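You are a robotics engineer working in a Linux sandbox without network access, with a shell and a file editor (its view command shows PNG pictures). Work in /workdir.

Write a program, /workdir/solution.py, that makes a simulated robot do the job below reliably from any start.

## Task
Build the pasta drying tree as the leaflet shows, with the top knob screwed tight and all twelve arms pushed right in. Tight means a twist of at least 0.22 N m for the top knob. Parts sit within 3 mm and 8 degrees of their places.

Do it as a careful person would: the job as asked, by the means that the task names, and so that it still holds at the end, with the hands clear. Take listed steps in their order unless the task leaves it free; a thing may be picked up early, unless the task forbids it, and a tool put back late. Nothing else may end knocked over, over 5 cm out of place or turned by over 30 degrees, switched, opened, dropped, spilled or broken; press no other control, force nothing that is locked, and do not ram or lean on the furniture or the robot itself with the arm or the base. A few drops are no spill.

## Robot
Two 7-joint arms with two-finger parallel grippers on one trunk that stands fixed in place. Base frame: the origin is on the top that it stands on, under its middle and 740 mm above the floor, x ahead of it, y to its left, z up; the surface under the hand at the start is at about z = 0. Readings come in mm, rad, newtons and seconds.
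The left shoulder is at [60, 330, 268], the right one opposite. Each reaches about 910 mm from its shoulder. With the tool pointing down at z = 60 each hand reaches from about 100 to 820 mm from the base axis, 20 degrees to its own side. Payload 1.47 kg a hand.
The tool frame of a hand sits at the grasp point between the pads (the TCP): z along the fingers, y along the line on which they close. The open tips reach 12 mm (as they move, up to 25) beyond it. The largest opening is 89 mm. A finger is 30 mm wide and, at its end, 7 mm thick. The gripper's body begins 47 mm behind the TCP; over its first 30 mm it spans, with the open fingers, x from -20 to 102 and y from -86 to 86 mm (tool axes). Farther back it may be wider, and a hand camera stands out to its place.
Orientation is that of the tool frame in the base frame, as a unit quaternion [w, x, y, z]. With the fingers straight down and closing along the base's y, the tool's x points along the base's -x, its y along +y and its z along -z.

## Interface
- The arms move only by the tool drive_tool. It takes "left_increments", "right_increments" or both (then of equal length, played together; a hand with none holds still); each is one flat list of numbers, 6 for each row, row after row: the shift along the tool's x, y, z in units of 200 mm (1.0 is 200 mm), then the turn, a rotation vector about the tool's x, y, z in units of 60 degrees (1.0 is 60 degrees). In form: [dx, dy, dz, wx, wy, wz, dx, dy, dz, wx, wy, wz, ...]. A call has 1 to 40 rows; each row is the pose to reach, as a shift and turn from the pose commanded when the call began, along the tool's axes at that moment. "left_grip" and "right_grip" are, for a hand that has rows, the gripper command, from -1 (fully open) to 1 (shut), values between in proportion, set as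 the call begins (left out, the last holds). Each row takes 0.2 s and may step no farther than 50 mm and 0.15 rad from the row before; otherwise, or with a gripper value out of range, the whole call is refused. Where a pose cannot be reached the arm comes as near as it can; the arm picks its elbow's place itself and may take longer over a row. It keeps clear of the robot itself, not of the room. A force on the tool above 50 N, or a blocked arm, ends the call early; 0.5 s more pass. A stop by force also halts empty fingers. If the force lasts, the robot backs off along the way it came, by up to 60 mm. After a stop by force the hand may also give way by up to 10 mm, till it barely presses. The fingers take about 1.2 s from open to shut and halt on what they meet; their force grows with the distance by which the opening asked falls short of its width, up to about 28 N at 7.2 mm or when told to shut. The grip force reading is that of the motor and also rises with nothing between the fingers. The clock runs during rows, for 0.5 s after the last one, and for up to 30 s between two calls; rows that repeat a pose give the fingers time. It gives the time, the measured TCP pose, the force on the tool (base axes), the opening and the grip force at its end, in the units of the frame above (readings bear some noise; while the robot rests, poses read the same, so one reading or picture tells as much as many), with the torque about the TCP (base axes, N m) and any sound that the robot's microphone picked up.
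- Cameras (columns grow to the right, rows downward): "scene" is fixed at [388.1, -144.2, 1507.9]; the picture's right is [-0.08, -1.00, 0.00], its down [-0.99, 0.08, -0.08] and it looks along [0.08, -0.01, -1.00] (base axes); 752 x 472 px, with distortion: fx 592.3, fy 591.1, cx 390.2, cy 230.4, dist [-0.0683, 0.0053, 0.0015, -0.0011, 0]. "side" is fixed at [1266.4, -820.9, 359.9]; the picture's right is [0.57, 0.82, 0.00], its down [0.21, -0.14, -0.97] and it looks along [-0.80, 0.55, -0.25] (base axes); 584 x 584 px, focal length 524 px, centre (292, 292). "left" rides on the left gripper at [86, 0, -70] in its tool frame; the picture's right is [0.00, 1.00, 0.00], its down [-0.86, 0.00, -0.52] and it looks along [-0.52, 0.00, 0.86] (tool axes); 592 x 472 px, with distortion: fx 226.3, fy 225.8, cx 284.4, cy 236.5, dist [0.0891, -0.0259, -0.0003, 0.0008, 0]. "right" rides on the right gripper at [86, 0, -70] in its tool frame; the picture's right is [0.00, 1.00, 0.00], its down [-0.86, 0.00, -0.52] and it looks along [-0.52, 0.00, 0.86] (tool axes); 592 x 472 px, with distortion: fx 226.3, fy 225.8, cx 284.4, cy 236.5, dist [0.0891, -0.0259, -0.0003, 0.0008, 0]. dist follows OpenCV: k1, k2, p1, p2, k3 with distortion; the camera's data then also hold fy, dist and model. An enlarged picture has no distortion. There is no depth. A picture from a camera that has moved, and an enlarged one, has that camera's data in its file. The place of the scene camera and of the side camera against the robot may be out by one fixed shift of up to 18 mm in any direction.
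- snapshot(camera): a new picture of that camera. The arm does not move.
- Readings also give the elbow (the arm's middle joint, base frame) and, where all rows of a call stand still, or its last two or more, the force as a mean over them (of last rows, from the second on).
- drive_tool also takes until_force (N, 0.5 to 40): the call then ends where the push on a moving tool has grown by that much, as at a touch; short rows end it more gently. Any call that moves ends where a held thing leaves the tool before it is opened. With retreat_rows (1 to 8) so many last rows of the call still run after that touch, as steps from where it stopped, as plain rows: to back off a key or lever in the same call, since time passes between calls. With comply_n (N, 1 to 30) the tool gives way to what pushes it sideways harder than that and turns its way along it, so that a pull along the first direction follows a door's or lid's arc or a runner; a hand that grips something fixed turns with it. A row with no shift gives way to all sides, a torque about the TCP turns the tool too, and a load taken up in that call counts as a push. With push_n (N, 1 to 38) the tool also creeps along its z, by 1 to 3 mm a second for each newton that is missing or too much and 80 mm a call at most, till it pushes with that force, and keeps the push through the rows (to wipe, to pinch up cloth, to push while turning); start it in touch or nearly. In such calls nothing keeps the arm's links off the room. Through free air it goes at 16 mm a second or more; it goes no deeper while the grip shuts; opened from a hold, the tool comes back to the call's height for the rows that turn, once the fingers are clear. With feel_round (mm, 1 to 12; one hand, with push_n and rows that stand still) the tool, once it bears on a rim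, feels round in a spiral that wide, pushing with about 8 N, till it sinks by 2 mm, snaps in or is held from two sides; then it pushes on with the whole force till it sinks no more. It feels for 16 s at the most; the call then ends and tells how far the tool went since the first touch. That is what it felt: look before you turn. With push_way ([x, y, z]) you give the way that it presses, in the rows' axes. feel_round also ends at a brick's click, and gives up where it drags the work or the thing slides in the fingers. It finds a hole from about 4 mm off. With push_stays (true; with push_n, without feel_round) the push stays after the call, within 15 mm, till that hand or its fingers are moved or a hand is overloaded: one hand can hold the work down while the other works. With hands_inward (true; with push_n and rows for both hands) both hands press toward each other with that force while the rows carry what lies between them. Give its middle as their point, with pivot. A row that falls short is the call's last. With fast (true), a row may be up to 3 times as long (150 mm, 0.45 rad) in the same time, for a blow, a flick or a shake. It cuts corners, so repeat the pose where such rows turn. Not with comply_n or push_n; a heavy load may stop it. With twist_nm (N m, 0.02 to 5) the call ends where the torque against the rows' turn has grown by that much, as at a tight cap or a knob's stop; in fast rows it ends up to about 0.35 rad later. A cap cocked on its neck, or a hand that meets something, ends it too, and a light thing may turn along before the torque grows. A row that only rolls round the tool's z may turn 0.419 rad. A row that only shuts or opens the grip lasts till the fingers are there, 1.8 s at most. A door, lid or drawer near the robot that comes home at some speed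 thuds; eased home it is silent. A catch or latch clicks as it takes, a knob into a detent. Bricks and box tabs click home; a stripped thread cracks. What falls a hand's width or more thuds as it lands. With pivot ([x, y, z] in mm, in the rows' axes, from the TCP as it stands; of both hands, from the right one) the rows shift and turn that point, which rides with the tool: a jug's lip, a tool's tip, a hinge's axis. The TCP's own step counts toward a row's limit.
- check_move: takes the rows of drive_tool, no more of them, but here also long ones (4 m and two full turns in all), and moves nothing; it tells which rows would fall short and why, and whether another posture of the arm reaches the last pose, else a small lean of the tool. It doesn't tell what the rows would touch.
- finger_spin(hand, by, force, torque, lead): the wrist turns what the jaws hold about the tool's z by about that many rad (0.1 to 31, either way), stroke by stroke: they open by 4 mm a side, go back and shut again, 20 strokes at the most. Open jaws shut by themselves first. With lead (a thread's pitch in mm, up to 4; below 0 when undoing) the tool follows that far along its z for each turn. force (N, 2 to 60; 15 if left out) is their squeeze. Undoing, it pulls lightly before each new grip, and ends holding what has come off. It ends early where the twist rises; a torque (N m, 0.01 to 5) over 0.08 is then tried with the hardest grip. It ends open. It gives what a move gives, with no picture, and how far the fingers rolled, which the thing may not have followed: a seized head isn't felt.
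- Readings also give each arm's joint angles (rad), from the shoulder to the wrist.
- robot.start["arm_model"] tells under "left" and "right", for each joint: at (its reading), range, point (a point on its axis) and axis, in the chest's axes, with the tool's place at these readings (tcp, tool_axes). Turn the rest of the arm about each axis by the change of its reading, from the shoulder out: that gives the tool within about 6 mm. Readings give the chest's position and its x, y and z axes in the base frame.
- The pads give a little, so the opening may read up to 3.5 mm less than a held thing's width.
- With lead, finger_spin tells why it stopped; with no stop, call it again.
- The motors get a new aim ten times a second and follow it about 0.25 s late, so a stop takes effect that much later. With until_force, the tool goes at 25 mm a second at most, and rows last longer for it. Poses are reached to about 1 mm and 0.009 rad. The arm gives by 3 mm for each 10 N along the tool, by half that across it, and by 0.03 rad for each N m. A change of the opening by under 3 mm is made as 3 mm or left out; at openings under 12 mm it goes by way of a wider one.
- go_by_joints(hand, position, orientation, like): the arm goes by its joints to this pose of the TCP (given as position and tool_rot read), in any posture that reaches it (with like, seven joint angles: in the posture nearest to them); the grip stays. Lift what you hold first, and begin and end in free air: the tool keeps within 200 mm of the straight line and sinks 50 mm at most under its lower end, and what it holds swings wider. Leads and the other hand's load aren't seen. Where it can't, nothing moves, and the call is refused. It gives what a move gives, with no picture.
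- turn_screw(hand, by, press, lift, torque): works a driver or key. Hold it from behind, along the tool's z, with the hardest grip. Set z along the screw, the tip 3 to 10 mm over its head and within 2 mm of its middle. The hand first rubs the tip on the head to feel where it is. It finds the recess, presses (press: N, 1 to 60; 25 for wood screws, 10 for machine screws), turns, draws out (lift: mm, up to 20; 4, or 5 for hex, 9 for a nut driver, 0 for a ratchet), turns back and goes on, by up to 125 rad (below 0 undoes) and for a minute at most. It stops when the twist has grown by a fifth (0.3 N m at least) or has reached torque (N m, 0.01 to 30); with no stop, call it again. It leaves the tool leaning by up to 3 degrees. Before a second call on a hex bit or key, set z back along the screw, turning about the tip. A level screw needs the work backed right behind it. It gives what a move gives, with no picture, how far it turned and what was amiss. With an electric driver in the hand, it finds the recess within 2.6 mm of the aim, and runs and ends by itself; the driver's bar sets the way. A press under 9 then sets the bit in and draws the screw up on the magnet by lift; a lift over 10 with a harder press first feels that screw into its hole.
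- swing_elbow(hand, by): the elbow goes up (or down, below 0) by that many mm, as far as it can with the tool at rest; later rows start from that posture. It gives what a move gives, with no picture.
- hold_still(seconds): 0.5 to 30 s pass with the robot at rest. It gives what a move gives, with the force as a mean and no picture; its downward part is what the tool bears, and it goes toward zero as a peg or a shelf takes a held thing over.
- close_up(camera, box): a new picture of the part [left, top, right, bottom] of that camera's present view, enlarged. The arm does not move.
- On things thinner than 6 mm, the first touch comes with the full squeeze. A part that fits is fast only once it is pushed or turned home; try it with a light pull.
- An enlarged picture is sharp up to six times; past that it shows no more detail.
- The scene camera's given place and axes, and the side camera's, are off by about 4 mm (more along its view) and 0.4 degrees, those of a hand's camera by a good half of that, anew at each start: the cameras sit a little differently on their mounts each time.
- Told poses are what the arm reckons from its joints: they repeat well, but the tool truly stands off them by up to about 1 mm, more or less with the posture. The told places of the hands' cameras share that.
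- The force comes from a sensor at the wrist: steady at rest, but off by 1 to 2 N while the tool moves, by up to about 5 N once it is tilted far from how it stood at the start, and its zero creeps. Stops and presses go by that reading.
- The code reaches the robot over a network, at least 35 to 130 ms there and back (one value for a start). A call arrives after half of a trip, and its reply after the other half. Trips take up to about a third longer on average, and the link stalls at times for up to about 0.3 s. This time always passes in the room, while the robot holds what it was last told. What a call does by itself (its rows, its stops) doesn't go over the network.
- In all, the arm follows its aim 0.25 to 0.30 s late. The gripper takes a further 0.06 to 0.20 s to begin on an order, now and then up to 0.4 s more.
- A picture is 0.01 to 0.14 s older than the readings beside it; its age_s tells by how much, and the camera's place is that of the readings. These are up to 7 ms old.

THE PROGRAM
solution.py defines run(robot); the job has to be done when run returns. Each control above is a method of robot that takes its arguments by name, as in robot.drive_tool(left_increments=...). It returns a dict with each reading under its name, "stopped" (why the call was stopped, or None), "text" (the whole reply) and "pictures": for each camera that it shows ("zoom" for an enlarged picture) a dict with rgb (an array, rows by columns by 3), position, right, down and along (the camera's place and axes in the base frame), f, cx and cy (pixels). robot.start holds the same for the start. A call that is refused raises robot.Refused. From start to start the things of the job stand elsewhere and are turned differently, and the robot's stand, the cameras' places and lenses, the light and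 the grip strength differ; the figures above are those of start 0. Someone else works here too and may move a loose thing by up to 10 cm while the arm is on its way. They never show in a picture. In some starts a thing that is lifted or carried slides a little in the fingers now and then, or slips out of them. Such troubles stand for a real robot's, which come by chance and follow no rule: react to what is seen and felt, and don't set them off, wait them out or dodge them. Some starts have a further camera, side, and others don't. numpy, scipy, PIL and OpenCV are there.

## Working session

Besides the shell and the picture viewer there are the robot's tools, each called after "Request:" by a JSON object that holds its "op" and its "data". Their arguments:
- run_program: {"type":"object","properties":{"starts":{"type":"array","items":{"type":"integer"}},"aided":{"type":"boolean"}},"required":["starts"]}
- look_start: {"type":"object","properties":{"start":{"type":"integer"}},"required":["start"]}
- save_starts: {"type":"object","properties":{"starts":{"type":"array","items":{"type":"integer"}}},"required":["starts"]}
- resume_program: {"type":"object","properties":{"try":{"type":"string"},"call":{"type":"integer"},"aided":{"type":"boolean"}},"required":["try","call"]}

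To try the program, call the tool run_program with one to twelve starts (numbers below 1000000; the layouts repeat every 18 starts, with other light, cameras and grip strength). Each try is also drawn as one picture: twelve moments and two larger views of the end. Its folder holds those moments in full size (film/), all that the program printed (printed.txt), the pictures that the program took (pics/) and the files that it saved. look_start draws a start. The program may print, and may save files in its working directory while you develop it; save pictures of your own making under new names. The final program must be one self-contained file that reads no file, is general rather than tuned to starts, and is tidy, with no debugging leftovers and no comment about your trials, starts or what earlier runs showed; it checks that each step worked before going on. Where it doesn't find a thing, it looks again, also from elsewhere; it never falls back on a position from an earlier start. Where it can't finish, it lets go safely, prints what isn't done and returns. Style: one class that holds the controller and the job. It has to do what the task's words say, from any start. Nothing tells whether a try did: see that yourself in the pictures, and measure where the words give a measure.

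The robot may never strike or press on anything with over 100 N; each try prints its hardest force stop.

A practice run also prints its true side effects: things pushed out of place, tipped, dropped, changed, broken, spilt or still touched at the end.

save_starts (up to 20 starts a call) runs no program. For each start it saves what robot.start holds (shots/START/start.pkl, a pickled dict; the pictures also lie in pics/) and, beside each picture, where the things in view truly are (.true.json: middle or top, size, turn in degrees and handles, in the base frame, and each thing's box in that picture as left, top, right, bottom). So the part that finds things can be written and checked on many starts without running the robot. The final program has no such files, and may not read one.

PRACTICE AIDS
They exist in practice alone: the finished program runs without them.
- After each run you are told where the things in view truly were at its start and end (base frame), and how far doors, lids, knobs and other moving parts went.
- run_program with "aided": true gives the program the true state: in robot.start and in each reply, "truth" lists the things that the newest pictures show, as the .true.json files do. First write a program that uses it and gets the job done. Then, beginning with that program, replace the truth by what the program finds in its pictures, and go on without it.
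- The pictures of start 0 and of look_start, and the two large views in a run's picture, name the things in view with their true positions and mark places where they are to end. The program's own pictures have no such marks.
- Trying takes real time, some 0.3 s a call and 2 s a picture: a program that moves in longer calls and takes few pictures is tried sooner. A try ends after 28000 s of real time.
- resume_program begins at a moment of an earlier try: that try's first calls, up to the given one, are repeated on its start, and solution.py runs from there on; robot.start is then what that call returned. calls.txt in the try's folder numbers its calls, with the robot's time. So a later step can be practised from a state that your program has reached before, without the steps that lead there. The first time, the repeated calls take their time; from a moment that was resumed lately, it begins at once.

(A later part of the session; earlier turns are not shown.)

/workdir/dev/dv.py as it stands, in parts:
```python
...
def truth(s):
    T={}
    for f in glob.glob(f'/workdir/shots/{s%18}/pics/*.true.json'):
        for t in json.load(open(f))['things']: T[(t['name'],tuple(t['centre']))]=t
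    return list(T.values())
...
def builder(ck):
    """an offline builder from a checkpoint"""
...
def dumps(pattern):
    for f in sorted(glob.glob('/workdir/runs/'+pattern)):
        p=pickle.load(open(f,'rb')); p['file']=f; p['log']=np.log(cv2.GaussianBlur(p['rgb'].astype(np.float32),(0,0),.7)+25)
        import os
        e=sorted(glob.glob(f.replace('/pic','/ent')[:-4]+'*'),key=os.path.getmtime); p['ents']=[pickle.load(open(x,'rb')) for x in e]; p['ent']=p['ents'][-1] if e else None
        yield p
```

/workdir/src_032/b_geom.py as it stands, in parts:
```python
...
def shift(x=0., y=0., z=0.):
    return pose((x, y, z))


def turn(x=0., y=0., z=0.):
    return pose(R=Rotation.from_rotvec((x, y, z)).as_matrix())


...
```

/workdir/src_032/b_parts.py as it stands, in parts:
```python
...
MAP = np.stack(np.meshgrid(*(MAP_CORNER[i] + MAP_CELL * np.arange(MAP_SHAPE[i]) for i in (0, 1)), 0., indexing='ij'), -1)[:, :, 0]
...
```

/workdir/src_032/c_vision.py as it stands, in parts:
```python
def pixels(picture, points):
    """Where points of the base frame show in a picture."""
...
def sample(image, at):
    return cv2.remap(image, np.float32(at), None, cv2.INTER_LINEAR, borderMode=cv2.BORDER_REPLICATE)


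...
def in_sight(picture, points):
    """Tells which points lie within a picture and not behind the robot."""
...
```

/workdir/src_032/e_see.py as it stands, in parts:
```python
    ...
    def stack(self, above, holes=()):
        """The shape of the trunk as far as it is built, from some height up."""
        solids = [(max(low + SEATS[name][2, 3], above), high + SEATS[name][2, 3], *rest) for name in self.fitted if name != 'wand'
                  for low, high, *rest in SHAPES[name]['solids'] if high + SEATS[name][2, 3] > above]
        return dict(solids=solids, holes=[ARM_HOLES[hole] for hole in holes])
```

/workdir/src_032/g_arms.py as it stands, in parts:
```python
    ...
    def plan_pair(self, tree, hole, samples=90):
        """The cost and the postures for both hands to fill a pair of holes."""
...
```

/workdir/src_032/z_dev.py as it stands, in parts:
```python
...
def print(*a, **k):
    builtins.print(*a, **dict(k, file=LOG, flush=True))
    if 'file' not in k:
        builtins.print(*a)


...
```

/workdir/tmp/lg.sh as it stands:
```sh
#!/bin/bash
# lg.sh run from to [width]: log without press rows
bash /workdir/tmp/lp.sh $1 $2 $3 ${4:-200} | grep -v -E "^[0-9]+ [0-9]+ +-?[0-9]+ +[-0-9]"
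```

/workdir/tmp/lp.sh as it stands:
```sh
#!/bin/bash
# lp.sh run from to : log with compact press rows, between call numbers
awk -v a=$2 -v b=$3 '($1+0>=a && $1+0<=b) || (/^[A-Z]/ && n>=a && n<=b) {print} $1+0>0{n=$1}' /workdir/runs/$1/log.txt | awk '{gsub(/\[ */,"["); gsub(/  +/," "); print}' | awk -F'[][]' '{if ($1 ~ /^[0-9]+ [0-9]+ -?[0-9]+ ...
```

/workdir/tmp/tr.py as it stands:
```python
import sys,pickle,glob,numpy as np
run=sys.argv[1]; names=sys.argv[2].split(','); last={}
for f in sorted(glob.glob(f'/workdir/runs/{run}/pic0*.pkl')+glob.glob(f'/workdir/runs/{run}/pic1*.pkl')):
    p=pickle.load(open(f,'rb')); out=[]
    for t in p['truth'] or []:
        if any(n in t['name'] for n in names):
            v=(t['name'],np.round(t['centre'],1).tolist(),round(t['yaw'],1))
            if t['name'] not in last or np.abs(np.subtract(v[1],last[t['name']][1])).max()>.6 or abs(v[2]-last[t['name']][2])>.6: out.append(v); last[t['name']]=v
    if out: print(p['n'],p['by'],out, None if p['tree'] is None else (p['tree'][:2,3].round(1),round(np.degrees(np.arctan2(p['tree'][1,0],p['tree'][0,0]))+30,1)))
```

```bash
cd /workdir; cat > tmp/t51.py <<'E'
import sys; sys.path.insert(0,'/workdir/dev')
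from dv import *
b,G=builder('/workdir/runs/032_start92/ck0025.pkl')
np.set_printoptions(precision=1)
for site in eval(sys.argv[1]):
    t=time.time()
    c=[b.plan_pair(G.shift(*site,0)@G.turn(z=f),0,45)[0] for f in G.FACINGS]
    print(site,np.array(c),round(time.time()-t,1))
E
export OMP_NUM_THREADS=1 OPENBLAS_NUM_THREADS=1; python3 tmp/t51.py "[(140,-20),(160,-20),(180,-20),(200,-20),(220,-10),(240,0),(260,-20),(280,-10),(120,-100),(100,-120),(280,340),(280,400),(290,-360)]"
```

```text
(140, -20) [inf 1.2 2.7 4.6 9.4 6.1 4.5 3.4 2.6 inf inf] 0.3
(160, -20) [inf 1.4 3.  5.1 8.6 6.6 5.2 3.3 2.2 4.  inf] 0.3
(180, -20) [inf 1.6 3.3 6.  7.3 5.4 5.3 3.7 2.5 2.4 inf] 0.3
(200, -20) [3.6 1.8 3.5 5.9 6.2 4.  5.8 3.7 2.9 2.4 inf] 0.3
(220, -10) [2.1 1.7 3.4 4.5 4.4 3.  7.5 4.4 2.8 2.5 inf] 0.4
(240, 0) [2.6 1.6 3.2 3.7 3.1 2.4 6.6 5.6 3.4 2.2 2.8] 0.4
(260, -20) [0.9 2.1 3.7 3.9 3.3 2.3 4.6 5.7 2.6 2.2 4.3] 0.4
(280, -10) [0.9 2.  3.2 2.8 2.7 2.  3.4 6.5 3.5 2.8 1.7] 0.4
(120, -100) [1.1 1.9 6.4 inf inf inf inf 4.5 inf inf inf] 0.2
(100, -120) [1.1 1.8 inf inf inf inf inf inf inf inf inf] 0.2
(280, 340) [inf inf inf inf inf inf inf inf inf inf inf] 0.1
(280, 400) [inf inf inf inf inf inf inf inf inf inf inf] 0.1
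(290, -360) [inf inf inf 2.3 1.6 1.2 1.1 1.2 2.2 inf inf] 0.2
```

```bash
cd /workdir; ls runs/032_start92/pic*.pkl | head; ls runs/032_start92/pics | sed -n 15,40p; cat runs/032_start92/pics/016*.json | head -50; cat src/z_dev.py
```

```text
runs/032_start92/pic0017.pkl
runs/032_start92/pic0025.pkl
runs/032_start92/pic0033.pkl
runs/032_start92/pic0044.pkl
runs/032_start92/pic0055.pkl
runs/032_start92/pic0065.pkl
runs/032_start92/pic0076.pkl
runs/032_start92/pic0086.pkl
runs/032_start92/pic0095.pkl
runs/032_start92/pic0106.pkl
006_left.json
006_left.png
007_right.json
007_right.png
010_right.json
010_right.png
016_right.json
016_right.png
018_right.json
018_right.png
019_zoom.json
019_zoom.png
027_right.json
027_right.png
029_right.json
029_right.png
030_zoom.json
030_zoom.png
040_zoom.json
040_zoom.png
055_zoom.json
055_zoom.png
069_zoom.json
069_zoom.png
082_zoom.json
082_zoom.png
{"position": [211.8, 25.4, 600.3], "right": [-0.6993, -0.7148, 0.0019], "down": [-0.6792, 0.6652, 0.3103], "along": [-0.223, 0.2157, -0.9507], "f": 226.3, "cx": 284.4, "cy": 236.5, "fy": 225.8, "dist": [0.0891, -0.0259, -0.0003, 0.0008, 0], "model": "radial", "age_s": 0.034}

import pickle, time, os, sys, builtins, zipfile, resource


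def keep(name, data):
    with zipfile.ZipFile('dump.zip', 'a') as z:
        z.writestr(name, data if isinstance(data, bytes) else pickle.dumps(data))


LOG = open('log.txt', 'w')


def print(*a, **k):
    builtins.print(*a, **dict(k, file=LOG, flush=True))
    if 'file' not in k:
        builtins.print(*a)


np.set_printoptions(legacy='1.25')
np.set_printoptions(precision=2, suppress=True, linewidth=250)


class Dev(TreeBuilder):
    n = 0

    def call(self, name, **a):
        r = TreeBuilder.call(self, name, **a)
        self.n += 1
        self.truth = r.get('truth')
        extra = [l for l in r['text'].split('\n') if l and not l.startswith(('left_', 'right_', 'chest', 't:', 'left joints', 'right joints', 'head pan', 'stops so far'))]
        if name not in ('snapshot', 'close_up') and (r['stopped'] or extra):
            self.log('  !', name, ' | '.join(e.split('; the commanded')[0] for e in extra)[:200])
        return r

    def log(self, *a):
        print(self.n, round(self.now['t']), *[round(float(v), 2) if isinstance(v, (float, np.floating)) else v for v in a], flush=True, file=LOG)

    def picture(self, hand, points=None):
        p = TreeBuilder.picture(self, hand, points)
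        p['n'] = self.n
        if points is not None:
            keep(f'pic{self.n:04d}.pkl', dict({k: v for k, v in p.items() if k != 'log'}, truth=self.truth, hand=hand, tool=self.tool(hand), held=self.held[hand],
                             tree=self.tree, fitted=list(self.fitted), arms=dict(self.arms), by=sys._getframe(1).f_code.co_name))
        return p

    def draw(self, picture, entries):
        im = picture['rgb'][..., ::-1].copy()
        for shape, T in entries:
            pts = outline(shape, put(inv(T), picture['eye'][:3, 3]))[0]
            for u in pixels(picture, put(T, pts)):
                cv2.circle(im, (int(round(u[0] * 8)), int(round(u[1] * 8))), 6, (0, 255, 0), -1, cv2.LINE_AA, 3)
        self.drawn = getattr(self, 'drawn', 0) + 1
        keep(f'ent{self.n:04d}_{self.drawn % 10}.pkl', entries)
        keep(f'fit{self.n:04d}_{self.drawn % 10}.jpg', cv2.imencode('.jpg', im)[1].tobytes())

    def checkpoint(self, words):
        self.log('==', words, f'cpu {time.process_time():.0f} real {time.time() - self.t0:.0f} mem {resource.getrusage(0).ru_maxrss // 1024}')
        D = {k: v for k, v in self.__dict__.items() if k not in ('robot', 'now', 't0')}
        D['room'] = None
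        D['cloud'] = np.int16(np.clip(D['cloud'], -3000, 3000).round())
        D['lens'] = {h: dict(p) for h, p in D['lens'].items()}
        D['now'] = {k: v for k, v in self.now.items() if k != 'pictures'}
        if self.n != getattr(self, 'kept', None):
            self.kept = self.n
            keep(f'ck{self.n:04d}.pkl', D)
        if STOP and STOP in words:
            raise StopIteration


def run(robot):
    b = Dev(robot)
    b.t0 = time.time()
    if RESUME:
        D = pickle.load(open(RESUME, 'rb'))
        D.pop('now')
        b.__dict__.update(D)
        b.cloud = np.float64(b.cloud)
        if len(b.cloud):
            b.update_map()
    try:
        script(b) if 'script' in globals() else b.build()
    except StopIteration:
        pass
    b.log('end', f'cpu {time.process_time():.0f} real {time.time() - b.t0:.0f}')
```

```bash
cd /workdir; cat > tmp/t52.py <<'E'
import sys; sys.path.insert(0,'/workdir/dev')
from dv import *
b,G=builder('/workdir/runs/032_start92/ck0025.pkl')
p=next(dumps('032_start92/pic0017.pkl'))
xs=np.arange(400,-100,-.6); ys=np.arange(300,-330,-.6)
P=np.stack([*np.meshgrid(xs,ys,indexing='ij'),np.full((len(xs),len(ys)),6.)],-1)
im=np.uint8(G.sample(p['rgb'],G.pixels(p,P)))[...,::-1].copy()
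def px(x,y): return (int((300-y)/.6),int((400-x)/.6))
for c in np.argwhere(b.bare<=0):
    x,y=G.MAP[tuple(c)][:2]; cv2.circle(im,px(x,y),2,(255,0,0),-1)
for s in [(180,-30),(140,-60)]: cv2.circle(im,px(*s),int(85/.6),(0,255,0),1)
cv2.imwrite('tmp/t52.png',im)
E
python3 tmp/t52.py
```

```text
(no output)
```

View /workdir/tmp/t52.png

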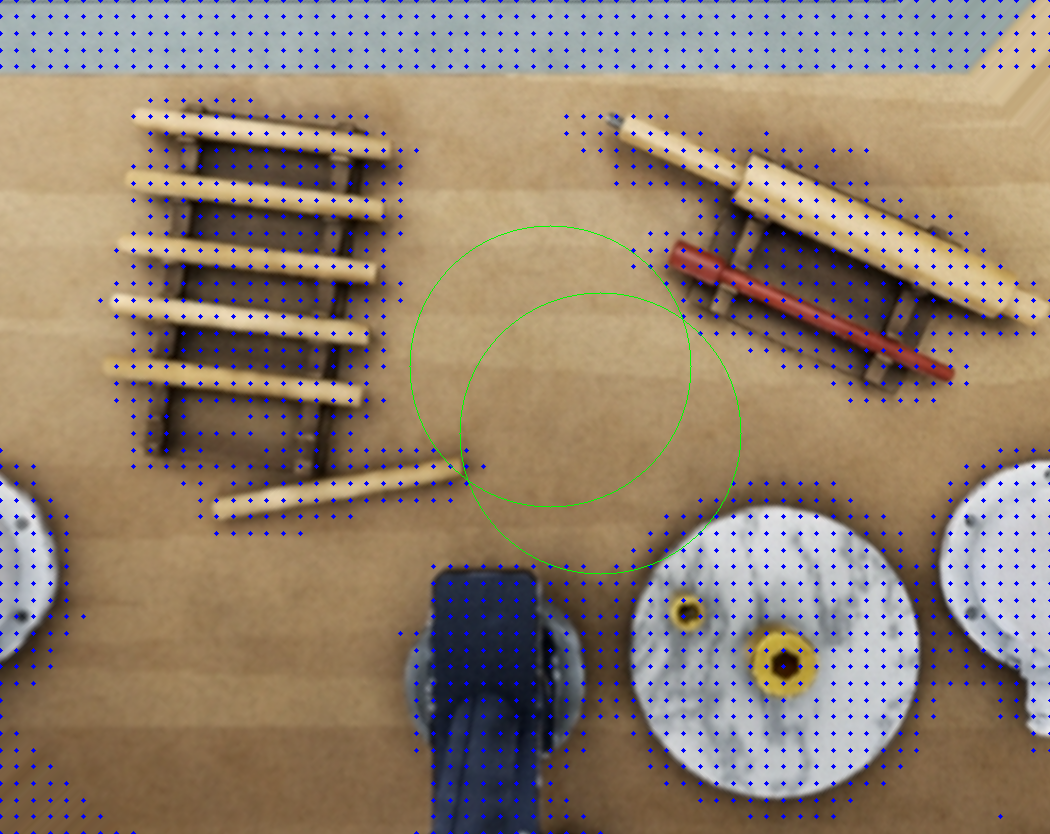

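```bash
cd /workdir; cat runs/032_start93/printed.txt; grep -n -E "==|Could|choose_arm|put_away|take |measure|pair|face|turn|no route|ease" runs/032_start93/log.txt | cut -c1-200 | sed -n 1,200p
```

```text
Could not fit the spacer: the left hand did not get hold of the spacer
Could not push in 12 arms: the arm is not where it was
Could not push in 6 arms: the arm is not in the left hand as it should be
Could not push in 2 arms: the right hand found no way
Could not push in 2 arms: the right hand found no way
Could not push in 2 arms: the right hand found no way
Could not push in 2 arms: the right hand found no way
Could not push in 2 arms: the right hand found no way
Could not push in 2 arms: the right hand found no way
Could not push in 2 arms: the right hand found no way
Could not push in 2 arms: the right hand found no way
Could not push in 2 arms: the right hand found no way
Not done: push in 2 arms
1:0 0 == look for the parts cpu 0 real 0 mem 90
11:33 46 no route right [-1.22 -1.06  0.22  1.89  0.33  2.07 -0.24] True
12:33 46 no route right [-1.22 -1.06  0.22  1.89  0.33  2.07 -0.24] True
13:33 46 no route right [-1.93 -1.19  0.18  1.83  0.54  2.34 -0.79] True
14:35 60 no route right [-1.93 -1.19  0.18  1.83  0.54  2.34 -0.79] True
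15:35 60 no route right [-2.65 -1.24  0.03  1.72  0.57  2.69 -1.48] True
16:35 60 no route right [-2.65 -1.24  0.03  1.72  0.57  2.69 -1.48] True
18:35 60 no route right [ 1.64  0.24 -2.21  1.41  0.2   1.87 -0.53] True
19:35 60 no route right [ 1.68  0.23 -2.23  1.41  0.19  1.87  1.58] True
20:35 60 no route right [ 1.6   0.25 -2.19  1.4   0.21  1.88 -2.63] True
27:51 97 == stand the foot cpu 51 real 185 mem 329
30:51 97 == bring far parts nearer cpu 51 real 186 mem 329
31:51 97 == fit the post cpu 52 real 186 mem 329
35:58 110 measure post [548.98 -91.83  30.2 ] [123.33   0.  ] [0.89, 0.64, 0.66, 0.57] (0.94, 28.6, 0.2) True
36:61 117 take right post [-0.33  0.47  0.38] 27.9
42:77 138 == fit the wand cpu 53 real 222 mem 329
46:82 145 measure wand [ 513.35 -136.7    20.5 ] [123.32   0.  ] [0.94, 0.74, 0.39, 0.15] (0.94, 20.2, 0.0) True
47:85 152 take right wand [-0.21  0.36  0.22] 9.9
63:113 186 == fit the cherry cpu 54 real 271 mem 329
67:116 190 measure cherry [ 530.27 -391.11   13.19] [9.7 0. ] [0.95] False True
68:119 196 take right cherry [ 0.46 -0.24 -0.4 ] 57.3
72:132 217 == fit the spacer cpu 55 real 303 mem 329
76:139 228 measure spacer [125.48 -23.89  10.18] [0.02 0.  ] [1.0] False True
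77:142 234 take left spacer [-0.03  0.6  -0.18] 0.0
78:Could not fit the spacer: the left hand did not get hold of the spacer
79:144 238 == fit the spacer cpu 55 real 317 mem 329
85:158 257 measure spacer [164.67  43.82   9.39] [0.13 0.  ] [0.9] False True
86:161 264 take right spacer [-0.13  0.3  -0.41] 32.1
90:177 289 == fit the walnut cpu 59 real 363 mem 330
94:181 295 measure walnut [ 617.33 -521.96   13.27] [-28.07   0.  ] [0.95] False True
95:184 301 take right walnut [ 0.07  0.14 -0.53] 57.9
99:196 319 == fit the knob cpu 60 real 393 mem 330
103:201 326 measure knob [389.64 -55.65  14.3 ] [0.08 0.  ] [0.97] False True
104:204 332 take right knob [ 0.43 -0.16 -0.25] 35.7
114:221 361 == screw the knob tight cpu 61 real 438 mem 330
132:300 522 == push in 12 arms cpu 61 real 678 mem 330
133:300 522 ease [30.  30.   8.9  2.9  1.9  1.2  2.2  3.8  1.8  2.2  8.9]
134:300 522 turn -30.0 right 0.35
139:312 541 pair 11 -94 1.36
140:312 541 choose_arm left 2.04 ('left', array([-124.58,  301.65,   22.  ]), False)
141:324 559 measure arm [-111.69  276.12    6.61] [44.82  0.28] [0.0, -0.02, 0.11] (0.11, 6.6, 0.3) False
142:Could not push in 12 arms: the arm is not where it was
143:324 559 == push in 12 arms cpu 63 real 731 mem 330
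146:331 566 pair 11 -94 1.36
147:331 566 choose_arm left 1.69 ('left', array([273.6 ,  -1.98,  22.  ]), False)
148:339 578 measure arm [273.36  -1.88  22.  ] [132.76   0.  ] [0.93, 0.63] (0.95, 21.5, -0.5) True
149:342 584 take left arm [-0.23  0.17 -1.4 ] 12.0
150:344 586 choose_arm right 0.39 ('right', array([ 638.34, -377.28,   22.  ]), False)
151:349 594 measure arm [ 638.77 -376.9    20.76] [122.91   0.36] [0.73, 0.58, 0.91] (0.91, 20.8, 0.4) True
153:353 601 take right arm [ 1.62 -0.52 -3.39] 12.0
154:355 604 face 11 1.05
231:437 694 == push in 10 arms cpu 66 real 960 mem 330
234:446 705 pair 1 -34 2.1
235:446 705 choose_arm left 2.38 ('left', array([353.09,  71.49,  22.  ]), False)
236:452 714 measure arm [352.49  70.78  22.  ] [132.29   0.  ] [0.91, 0.51] (0.91, 21.7, 0.3) True
237:455 721 take left arm [ 0.73  0.09 -0.96] 12.0
238:457 723 choose_arm right 3.07 ('right', array([ 699.16, -338.43,   22.  ]), False)
239:463 731 measure arm [ 699.25 -338.08   20.99] [122.9    0.16] [0.89, 0.62, 1.0] (1.0, 21.0, 0.2) True
240:466 738 take right arm [ 0.75 -0.85 -1.69] 12.0
241:468 740 face 1 2.36
314:553 838 == push in 8 arms cpu 72 real 1190 mem 330
317:569 860 turn 65.0 right 1.21
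322:583 884 pair 9 -94 1.36
323:583 884 choose_arm left 3.62 ('left', array([300.07,  22.54,  22.  ]), False)
324:590 895 measure arm [299.26  21.94  22.  ] [132.48   0.  ] [0.96, 0.66] (0.97, 21.6, -0.4) True
325:593 902 take left arm [ 0.12  0.07 -1.43] 12.0
326:595 904 choose_arm right 3.15 ('right', array([ 668.21, -357.11,   22.  ]), False)
327:603 915 measure arm [ 667.77 -357.83   20.55] [122.98   1.35] [0.73, 0.69, 0.93] (0.93, 20.5, 1.4) True
328:606 922 take right arm [ 0.67 -0.29 -1.08] 11.7
329:608 924 face 9 1.91
400:687 1014 == push in 6 arms cpu 76 real 1517 mem 330
403:693 1020 turn -25.0 right 0.45
408:706 1040 pair 10 -86 1.43
409:706 1040 choose_arm left 6.05 ('left', array([407.08, 121.48,  22.  ]), False)
410:710 1046 measure arm [404.49 118.96  22.  ] [132.43   0.  ] [0.95, 0.66] (0.97, 21.6, -0.2) True
412:714 1054 take left arm [ 1.75 -0.63 -2.11] 11.7
414:Could not push in 6 arms: the arm is not in the left hand as it should be
415:716 1056 == push in 6 arms cpu 79 real 1596 mem 330
418:725 1067 pair 10 -86 1.43
419:725 1067 choose_arm left 1.99 ('left', array([405.73, 115.9 ,  22.  ]), False)
420:729 1074 measure arm [405.65 118.59  22.  ] [132.59   0.  ] [0.92, 0.56] (0.95, 21.2, 0.8) True
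421:732 1081 take left arm [ 0.98 -0.11 -0.7 ] 11.7
422:734 1083 choose_arm right 2.77 ('right', array([ 760.01, -298.32,   22.  ]), False)
423:739 1090 measure arm [ 757.78 -299.05   20.33] [122.47   0.55] [0.83, 0.63, 0.95] (0.95, 20.3, 0.5) True
424:742 1097 take right arm [ 1.41 -1.76 -1.77] 11.7
425:744 1100 face 10 0.63
494:821 1188 == push in 4 arms cpu 84 real 1859 mem 354
497:827 1194 turn 55.0 right 0.68
502:840 1217 pair 8 -93 1.33
503:840 1217 choose_arm left 12.79 ('left', array([328.71,  48.35,   6.  ]), True)
504:845 1224 measure arm [324.82  45.94  21.79] [132.58  -0.71] [0.77, 0.55, 0.95] (0.95, 21.8, -0.7) True
505:845 1224 choose_arm left 2.25 ('left', array([324.82,  45.94,  21.79]), False)
506:849 1229 measure arm [325.06  45.91  22.  ] [132.54   0.  ] [0.8, 0.62] (0.82, 21.3, 0.4) True
508:853 1236 take left arm [ 1.37 -0.58 -2.33] 11.7
509:855 1239 choose_arm right 4.35 ('right', array([ 728.83, -318.35,   22.  ]), False)
510:863 1251 measure arm [ 727.12 -318.76   20.33] [122.53   0.78] [0.76, 0.76, 0.88] (0.88, 20.3, 0.8) True
512:866 1257 take right arm [ 0.93 -0.93 -1.47] 11.7
513:868 1260 face 8 1.18
583:943 1343 == push in 2 arms cpu 90 real 2144 mem 354
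602:1009 1436 turn 60.0 right 3.1
603:1009 1436 no route right [-0.7  -0.71  0.57  2.13  0.36  1.64  0.86] True
604:1009 1436 no route right [-0.7  -0.71  0.57  2.13  0.36  1.64  0.86] True
605:1009 1436 no route right [ 1.91  1.02 -2.4   2.08  0.64  1.86  0.51] True
606:1011 1452 no route right [ 1.91  1.02 -2.4   2.08  0.64  1.86  0.51] True
607:1011 1452 no route right [-1.41 -1.16  0.74  2.06  0.74  1.99  0.38] True
608:1011 1452 no route right [-1.41 -1.16  0.74  2.06  0.74  1.99  0.38] True
609:Could not push in 2 arms: the right hand found no way
610:1011 1452 == push in 2 arms cpu 132 real 2277 mem 425
614:1016 1465 no route right [ 0.13 -0.32 -0.32  1.5   0.12  2.04 -1.96] True
615:1016 1465 no route right [ 0.13 -0.32 -0.32  1.5   0.12  2.04 -1.96] True
616:1016 1465 no route right [ 1.82  0.41 -2.51  1.46  0.43  2.17 -2.37] True
617:1016 1465 no route right [ 1.82  0.41 -2.51  1.46  0.43  2.17 -2.37] True
618:1016 1465 no route right [-0.67 -0.3   0.24  1.48  0.28  2.09 -2.16] True
619:1016 1465 no route right [-0.67 -0.3   0.24  1.48  0.28  2.09 -2.16] True
625:1028 1503 no route right [-0.23 -0.52  0.25  1.73  0.13  1.91 -0.72] True
626:1030 1512 no route right [-0.23 -0.52  0.25  1.73  0.13  1.91 -0.72] True
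627:1030 1512 no route right [ 2.1   0.74 -2.56  1.7   0.43  2.05 -1.13] True
628:1030 1512 no route right [ 2.1   0.74 -2.56  1.7   0.43  2.05 -1.13] True
629:1030 1512 no route right [-0.93 -0.69  0.56  1.7   0.38  2.01 -1.06] True
630:1030 1512 no route right [-0.93 -0.69  0.56  1.7   0.38  2.01 -1.06] True
638:1048 1551 no route right [-0.43 -0.38  0.31  1.58  0.17  2.   -1.27] True
639:1048 1551 no route right [-0.43 -0.38  0.31  1.58  0.17  2.   -1.27] True
640:1048 1551 no route right [ 1.8   0.64 -2.42  1.54  0.48  2.16 -1.68] True
641:1048 1551 no route right [ 1.8   0.64 -2.42  1.54  0.48  2.16 -1.68] True
642:1048 1551 no route right [ 0.48 -0.38 -0.29  1.58 -0.04  1.98 -1.  ] True
643:1048 1551 no route right [ 0.48 -0.38 -0.29  1.58 -0.04  1.98 -1.  ] True
649:1058 1583 no route right [ 0.04 -0.24 -0.42  1.43 -0.19  2.16 -2.5 ] True
650:1058 1583 no route right [ 0.04 -0.24 -0.42  1.43 -0.19  2.16 -2.5 ] True
651:1058 1583 no route right [-0.98 -0.23  0.37  1.44 -0.05  2.13 -2.71] True
652:1058 1583 no route right [-0.98 -0.23  0.37  1.44 -0.05  2.13 -2.71] True
653:1058 1583 no route right [ 1.5   0.36 -2.35  1.43  0.09  2.14 -2.92] True
654:1058 1583 no route right [ 1.5   0.36 -2.35  1.43  0.09  2.14 -2.92] True
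656:1058 1583 no route right [ 1.64  0.24 -2.21  1.41  0.2   1.87 -0.53] True
657:1058 1583 no route right [ 0.96 -0.29 -1.01  1.4  -0.26  1.89 -2.21] True
658:1058 1583 no route right [ 0.98 -0.31 -1.02  1.4  -0.27  1.89 -0.11] True
660:1063 1617 turn 60.0 right 5.43
661:1065 1622 no route right [ 1.36  1.44 -2.51  2.01  0.9   2.31  0.1 ] True
662:1065 1622 no route right [ 1.36  1.44 -2.51  2.01  0.9   2.31  0.1 ] True
663:1065 1622 no route right [-1.97 -1.55  0.53  1.98  0.96  2.47 -0.03] True
664:1065 1622 no route right [-1.97 -1.55  0.53  1.98  0.96  2.47 -0.03] True
665:1065 1622 no route right [-1.38  0.28  1.88  1.7   2.87 -1.53 -1.54] True
666:1066 1640 no route right [-1.38  0.28  1.88  1.7   2.87 -1.53 -1.54] True
667:Could not push in 2 arms: the right hand found no way
668:1066 1640 == push in 2 arms cpu 260 real 2533 mem 485
670:1066 1640 no route right [ 1.47 -0.18 -0.11  1.36  0.11  2.16 -2.57] True
671:1069 1653 no route right [ 1.47 -0.18 -0.11  1.36  0.11  2.16 -2.57] True
672:1069 1653 no route right [ 0.68 -0.21  0.51  1.35  0.21  2.18 -2.71] True
673:1069 1653 no route right [ 0.68 -0.21  0.51  1.35  0.21  2.18 -2.71] True
674:1069 1653 no route right [-0.46  0.4   2.23  1.36 -0.15  2.16 -2.23] True
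675:1069 1653 no route right [-0.46  0.4   2.23  1.36 -0.15  2.16 -2.23] True
681:1091 1701 no route right [ 0.69 -0.14 -0.64  1.67  0.1   1.21 -0.86] True
682:1091 1701 no route right [ 0.69 -0.14 -0.64  1.67  0.1   1.21 -0.86] True
683:1091 1701 no route right [ 1.47  0.58 -1.99  1.61  0.88  1.53 -1.34] True
684:1091 1701 no route right [ 1.47  0.58 -1.99  1.61  0.88  1.53 -1.34] True
685:1091 1701 no route right [-0.64 -0.13  0.57  1.66  0.31  1.24 -1.  ] True
686:1091 1701 no route right [-0.64 -0.13  0.57  1.66  0.31  1.24 -1.  ] True
698:1124 1770 no route right [ 0.8  -0.01 -1.17  1.55 -0.14  1.19 -0.03] True
699:1125 1777 no route right [ 0.8  -0.01 -1.17  1.55 -0.14  1.19 -0.03] True
700:1125 1777 no route right [ 0.93  0.6  -1.83  1.52  0.65  1.34 -0.51] True
701:1125 1777 no route right [ 0.93  0.6  -1.83  1.52  0.65  1.34 -0.51] True
702:1125 1777 no route right [-2.07 -0.32  1.43  1.55  0.3   1.21 -0.31] True
703:1126 1793 no route right [-2.07 -0.32  1.43  1.55  0.3   1.21 -0.31] True
706:1126 1793 no route right [-0.61 -0.83  0.14  1.89  0.16  1.85 -0.17] True
707:1126 1793 no route right [-0.61 -0.83  0.14  1.89  0.16  1.85 -0.17] True
708:1126 1793 no route right [-1.6  -1.02  0.32  1.83  0.57  2.13 -0.79] True
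709:1126 1793 no route right [-1.6  -1.02  0.32  1.83  0.57  2.13 -0.79] True
710:1126 1793 no route right [ 1.44  1.05 -2.82  1.82  0.61  2.17 -0.86] True
711:1126 1793 no route right [ 1.44  1.05 -2.82  1.82  0.61  2.17 -0.86] True
713:1126 1793 no route right [-0.02 -0.13 -0.28  1.41 -0.04  1.85 -0.32] True
714:1126 1793 no route right [ 0.85  0.35 -2.09  1.4   0.32  1.91 -1.16] True
715:1126 1793 no route right [ 1.68  0.23 -2.23  1.41  0.19  1.87  1.58] True
717:1132 1830 ease [30.  30.   9.2  2.3  1.4  0.8  2.7  3.3  2.5  2.4 10. ]
718:1132 1830 turn 60.0 right 5.89
719:1133 1835 no route right [-0.7  -0.71  0.57  2.13  0.36  1.64  0.86] True
720:1133 1835 no route right [-0.7  -0.71  0.57  2.13  0.36  1.64  0.86] True
721:1133 1835 no route right [ 1.91  1.02 -2.4   2.08  0.64  1.86  0.51] True
722:1133 1835 no route right [ 1.91  1.02 -2.4   2.08  0.64  1.86  0.51] True
723:1133 1835 no route right [-1.41 -1.16  0.74  2.06  0.74  1.99  0.38] True
724:1133 1835 no route right [-1.41 -1.16  0.74  2.06  0.74  1.99  0.38] True
725:Could not push in 2 arms: the right hand found no way
726:1133 1835 == push in 2 arms cpu 390 real 2832 mem 485
730:1138 1859 no route right [-0.54 -0.44 -0.03  1.69 -0.12  1.69  0.45] True
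731:1139 1867 no route right [-0.54 -0.44 -0.03  1.69 -0.12  1.69  0.45] True
732:1139 1867 no route right [ 1.03  0.81 -2.49  1.64  0.61  1.9  -0.24] True
733:1139 1867 no route right [ 1.03  0.81 -2.49  1.64  0.61  1.9  -0.24] True
734:1139 1867 no route right [-1.47 -0.55  0.49  1.68  0.24  1.72  0.1 ] True
735:1139 1867 no route right [-1.47 -0.55  0.49  1.68  0.24  1.72  0.1 ] True
737:1139 1867 no route right [-0.51 -0.49 -0.19  1.58 -0.1   2.04  1.37] True
738:1139 1867 no route right [-1.54 -0.15  0.57  1.41  0.08  1.86 -0.95] True
739:1139 1867 no route right [-1.53 -0.53  0.34  1.58  0.19  2.06  0.95] True
744:1151 1909 ease [30.  30.   9.2  2.3  1.4  0.8  2.7  3.3  2.5  2.4 10. ]
745:1151 1909 turn 60.0 right 6.0
746:1151 1909 no route right [ 1.36  1.44 -2.51  2.01  0.9   2.31  0.1 ] True
747:1151 1909 no route right [ 1.36  1.44 -2.51  2.01  0.9   2.31  0.1 ] True
748:1151 1909 no route right [-1.97 -1.55  0.53  1.98  0.96  2.47 -0.03] True
749:1151 1909 no route right [-1.97 -1.55  0.53  1.98  0.96  2.47 -0.03] True
750:1151 1909 no route right [-1.38  0.28  1.88  1.7   2.87 -1.53 -1.54] True
751:1152 1931 no route right [-1.38  0.28  1.88  1.7   2.87 -1.53 -1.54] True
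752:Could not push in 2 arms: the right hand found no way
753:1152 1931 == push in 2 arms cpu 451 real 2965 mem 485
```

View /workdir/runs/032_start93/film.png

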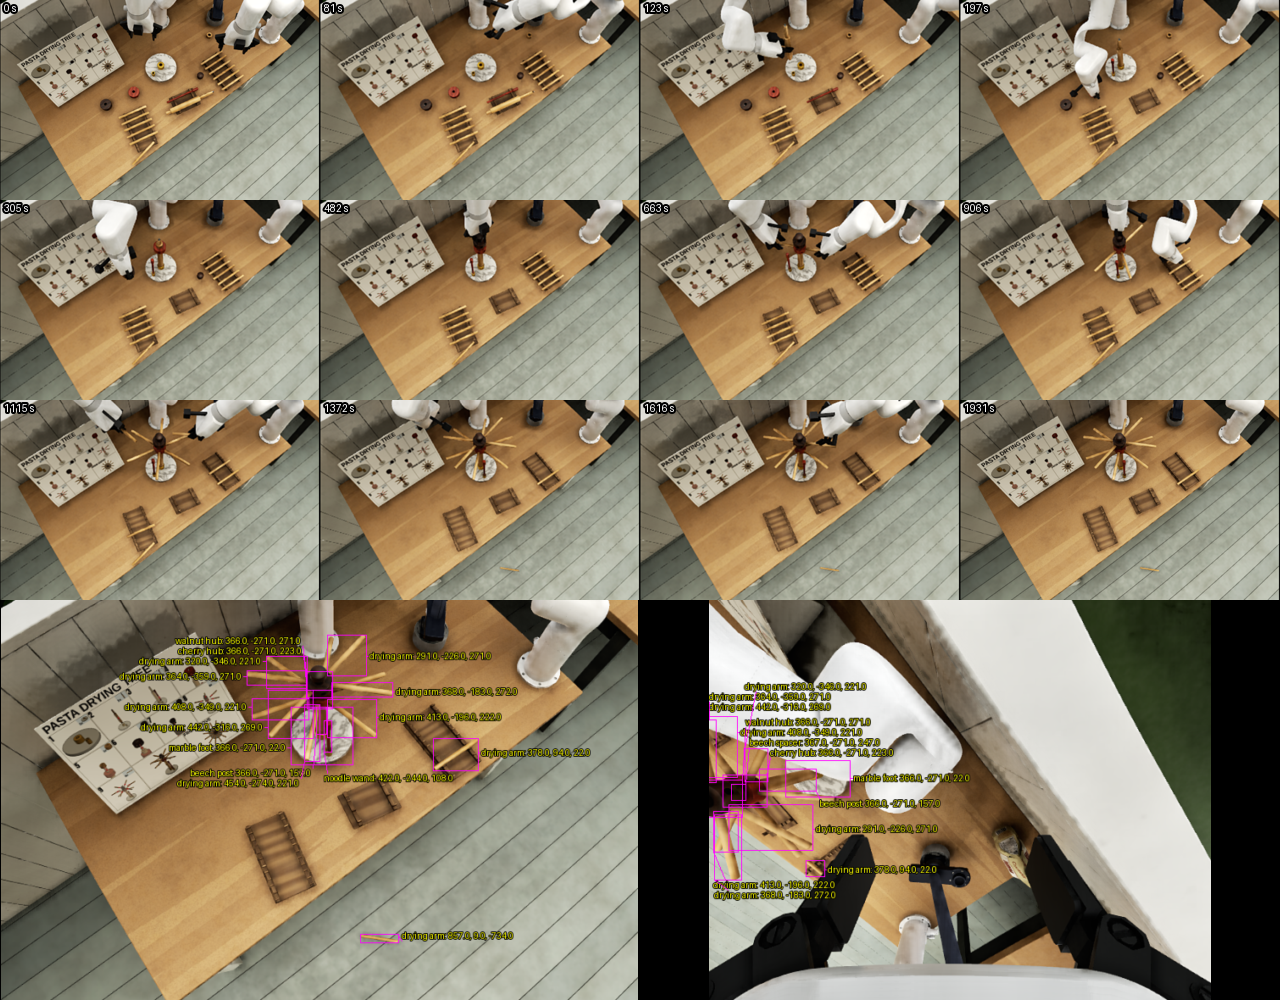

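```bash
cd /workdir; grep -n -i -E "thud|sound|heard" runs/032_start93/log.txt | cut -c1-250; sed -n 1,30p runs/032_start93/log.txt | cut -c1-900; bash tmp/lg.sh 032_start93 732 746 250;  bash tmp/lg.sh 032_start93 855 870 250; bash tmp/lg.sh 032_start93 940 1011 250; python3 tmp/tr.py 032_start93 'drying arm' | grep -E "\[(8|7)[0-9][0-9]" | cut -c1-200 | head -40
```

```text
511:866 1257   ! drive_tool heard: thud
0 0 == look for the parts cpu 0 real 0 mem 90
2 2 calibrate left [ 1.83  0.18 -0.63] [0.92]
3 2 calibrate right [ 2.12  0.05 -1.71] [0.99]
9 6 glance [270. -20.   0.] left 0.72
15 13   found [('wand', 0.91), ('post', 0.8), ('arm', 0.95), ('arm', 0.87), ('arm', 0.96), ('arm', 0.96), ('arm', 0.91), ('arm', 0.94), ('spacer', 0.89), ('knob', 1.0)]
15 13 glance [ 690. -350.    0.] right 2.05
21 23   found [('walnut', 0.88), ('arm', 0.91), ('arm', 0.94), ('arm', 0.9), ('arm', 0.88), ('arm', 0.87)]
21 23 glance [-120.  -30.    0.] right 5.12
29 36   found [('spacer', 0.84)]
29 36 glance [ 220. -470.    0.] right 2.63
33 46 no route right [-1.22 -1.06  0.22  1.89  0.33  2.07 -0.24] True
33 46 no route right [-1.22 -1.06  0.22  1.89  0.33  2.07 -0.24] True
33 46 no route right [-1.93 -1.19  0.18  1.83  0.54  2.34 -0.79] True
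35 60 no route right [-1.93 -1.19  0.18  1.83  0.54  2.34 -0.79] True
35 60 no route right [-2.65 -1.24  0.03  1.72  0.57  2.69 -1.48] True
35 60 no route right [-2.65 -1.24  0.03  1.72  0.57  2.69 -1.48] True
35 60 glance [ 220. -470.    0.] left 2.65
35 60 no route right [ 1.64  0.24 -2.21  1.41  0.2   1.87 -0.53] True
35 60 no route right [ 1.68  0.23 -2.23  1.41  0.19  1.87  1.58] True
35 60 no route right [ 1.6   0.25 -2.19  1.4   0.21  1.88 -2.63] True
40 84   found [('foot', 0.94), ('cherry', 0.82)]
40 84 glance [-120.   70.    0.] left 3.64
45 90   found [('spacer', 0.83)]
45 90 glance [-90. 470.   0.] left 0.79
51 97   found [('arm', 0.88)]
51 97 loose [('arm', [-125.0, 302.0, 22.0], 0.85), ('arm', [274.0, -2.0, 22.0], 0.95), ('arm', [300.0, 23.0, 22.0], 0.96), ('arm', [329.0, 48.0, 6.0], 0.96), ('arm', [353.0, 71.0, 22.0], 0.9), ('arm', [380.0, 97.0, 22.0], 0.85), ('arm', [407.0, 121.0, 22.0], 0.92), ('arm', [638.0, -377.0, 22.0], 0.94), ('arm', [668.0, -357.0, 22.0], 0.87), ('arm', [699.0, -338.0, 22.0], 0.88), ('arm', [729.0, -318.0, 22.0], 0.88), ('arm', [760.0, -298.0, 22.0], 0.83), ('cherry', [532.0, -390.0, 14.0], 0.74), ('foot', [367.0, -272.0, 22.0], 0.93), ('knob', [391.0, -54.0, 15.0], 0.99), ('post', [556.0, -92.0, 14.0], 0.75), ('spacer', [126.0, -24.0, 10.0], 0.87), ('walnut', [617.0, -522.0, 14.0], 0.85), ('wand', [515.0, -135.0, 20.0], 0.87)]
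51 97 == stand the foot cpu 51 real 185 mem 329
51 97 site [ 366.94 -271.53    0.  ] 2.46 0.98 99.0
51 97 site [ 370. -230.    0.] 4.05 3.47 142.13
51 97 == bring far parts nearer cpu 51 real 186 mem 329
732 1081 take left arm [0.98 -0.11 -0.7 ] 11.7
734 1083 choose_arm right 2.77 ('right', array([760.01, -298.32, 22. ]), False)
739 1090 measure arm [757.78 -299.05 20.33] [122.47 0.55] [0.83, 0.63, 0.95] (0.95, 20.3, 0.5) True
742 1097 take right arm [1.41 -1.76 -1.77] 11.7
744 1100 face 10 0.63
855 1239 choose_arm right 4.35 ('right', array([728.83, -318.35, 22. ]), False)
863 1251 measure arm [727.12 -318.76 20.33] [122.53 0.78] [0.76, 0.76, 0.88] (0.88, 20.3, 0.8) True
866 1257 ! drive_tool heard: thud
866 1257 take right arm [0.93 -0.93 -1.47] 11.7
868 1260 face 8 1.18
943 1343 == push in 2 arms cpu 90 real 2144 mem 354
943 1343 glance [-80. -390. 0.] left 1.62
955 1362 found []
955 1362 glance [280. -610. 0.] right 1.42
967 1378 found []
967 1378 glance [-90. 360. 0.] left 1.31
974 1388 found []
974 1388 glance [710. -330. 0.] right 1.48
980 1399 found []
980 1399 glance [330. 100. 0.] right 0.16
985 1405 found [('arm', 0.89)]
985 1405 glance [-10. -40. 0.] right 2.81
991 1412 found []
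991 1412 glance [580. -810. 0.] right 1.98
997 1420 found []
997 1420 glance [-10. -20. 0.] right 3.75
1003 1428 found []
1003 1428 glance [20. -450. 0.] right 1.8
1009 1436 found [('arm', 0.91)]
1009 1436 turn 60.0 right 3.1
1009 1436 no route right [-0.7 -0.71 0.57 2.13 0.36 1.64 0.86] True
1009 1436 no route right [-0.7 -0.71 0.57 2.13 0.36 1.64 0.86] True
1009 1436 no route right [1.91 1.02 -2.4 2.08 0.64 1.86 0.51] True
1011 1452 no route right [1.91 1.02 -2.4 2.08 0.64 1.86 0.51] True
1011 1452 no route right [-1.41 -1.16 0.74 2.06 0.74 1.99 0.38] True
1011 1452 no route right [-1.41 -1.16 0.74 2.06 0.74 1.99 0.38] True
Could not push in 2 arms: the right hand found no way
1011 1452 == push in 2 arms cpu 132 real 2277 mem 425
1011 1452 glance [80. 450. 0.] left 0.37
```

```bash
cd /workdir; ls runs/032_start93/pic0{0,7,8}*.pkl; cat > tmp/t53.py <<'E'
import sys; sys.path.insert(0,'/workdir/dev')
from dv import *
b,G=builder('/workdir/runs/032_start93/ck0051.pkl')
ims=[]
for n in (21,349,739,863,980):
    p=next(dumps(f'032_start93/pic{n:04d}.pkl'))
    xs=np.arange(940,600,-.7); ys=np.arange(-150,-450,-.7)
    P=np.stack([*np.meshgrid(xs,ys,indexing='ij'),np.full((len(xs),len(ys)),12.)],-1)
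    im=np.uint8(G.sample(p['rgb'],G.pixels(p,P)))[...,::-1].copy()
    im[~G.in_sight(dict(p,blockers=np.zeros((0,4))),P)]=0
    ims.append(im)
ims.append(ims[0]*0)
cv2.imwrite('tmp/t52.png',np.vstack([np.hstack(ims[:3]),np.hstack(ims[3:])]))
for t in truth(3):
    if 'arm' in t['name']: print(t['centre'],t['size'],t['yaw'])
E
python3 tmp/t53.py
```

```text
runs/032_start93/pic0015.pkl
runs/032_start93/pic0021.pkl
runs/032_start93/pic0029.pkl
runs/032_start93/pic0040.pkl
runs/032_start93/pic0045.pkl
runs/032_start93/pic0051.pkl
runs/032_start93/pic0058.pkl
runs/032_start93/pic0068.pkl
runs/032_start93/pic0077.pkl
runs/032_start93/pic0082.pkl
runs/032_start93/pic0092.pkl
runs/032_start93/pic0706.pkl
runs/032_start93/pic0710.pkl
runs/032_start93/pic0725.pkl
runs/032_start93/pic0729.pkl
runs/032_start93/pic0739.pkl
runs/032_start93/pic0756.pkl
runs/032_start93/pic0757.pkl
runs/032_start93/pic0793.pkl
runs/032_start93/pic0794.pkl
runs/032_start93/pic0796.pkl
runs/032_start93/pic0797.pkl
runs/032_start93/pic0827.pkl
runs/032_start93/pic0832.pkl
runs/032_start93/pic0840.pkl
runs/032_start93/pic0845.pkl
runs/032_start93/pic0849.pkl
runs/032_start93/pic0863.pkl
runs/032_start93/pic0877.pkl
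runs/032_start93/pic0878.pkl
[833.0, -288.0, 10.0] [150.0, 12.0, 12.0] 145.0
[762.0, -297.0, 22.0] [150.0, 12.0, 12.0] 123.0
[731.0, -317.0, 22.0] [150.0, 12.0, 12.0] 123.0
[701.0, -337.0, 22.0] [150.0, 12.0, 12.0] 123.0
[670.0, -356.0, 22.0] [150.0, 12.0, 12.0] 123.0
[640.0, -376.0, 22.0] [150.0, 12.0, 12.0] 123.0
[406.0, 121.0, 22.0] [150.0, 12.0, 12.0] 133.0
[380.0, 97.0, 22.0] [150.0, 12.0, 12.0] 133.0
[352.0, 72.0, 22.0] [150.0, 12.0, 12.0] 133.0
[326.0, 47.0, 22.0] [150.0, 12.0, 12.0] 133.0
```

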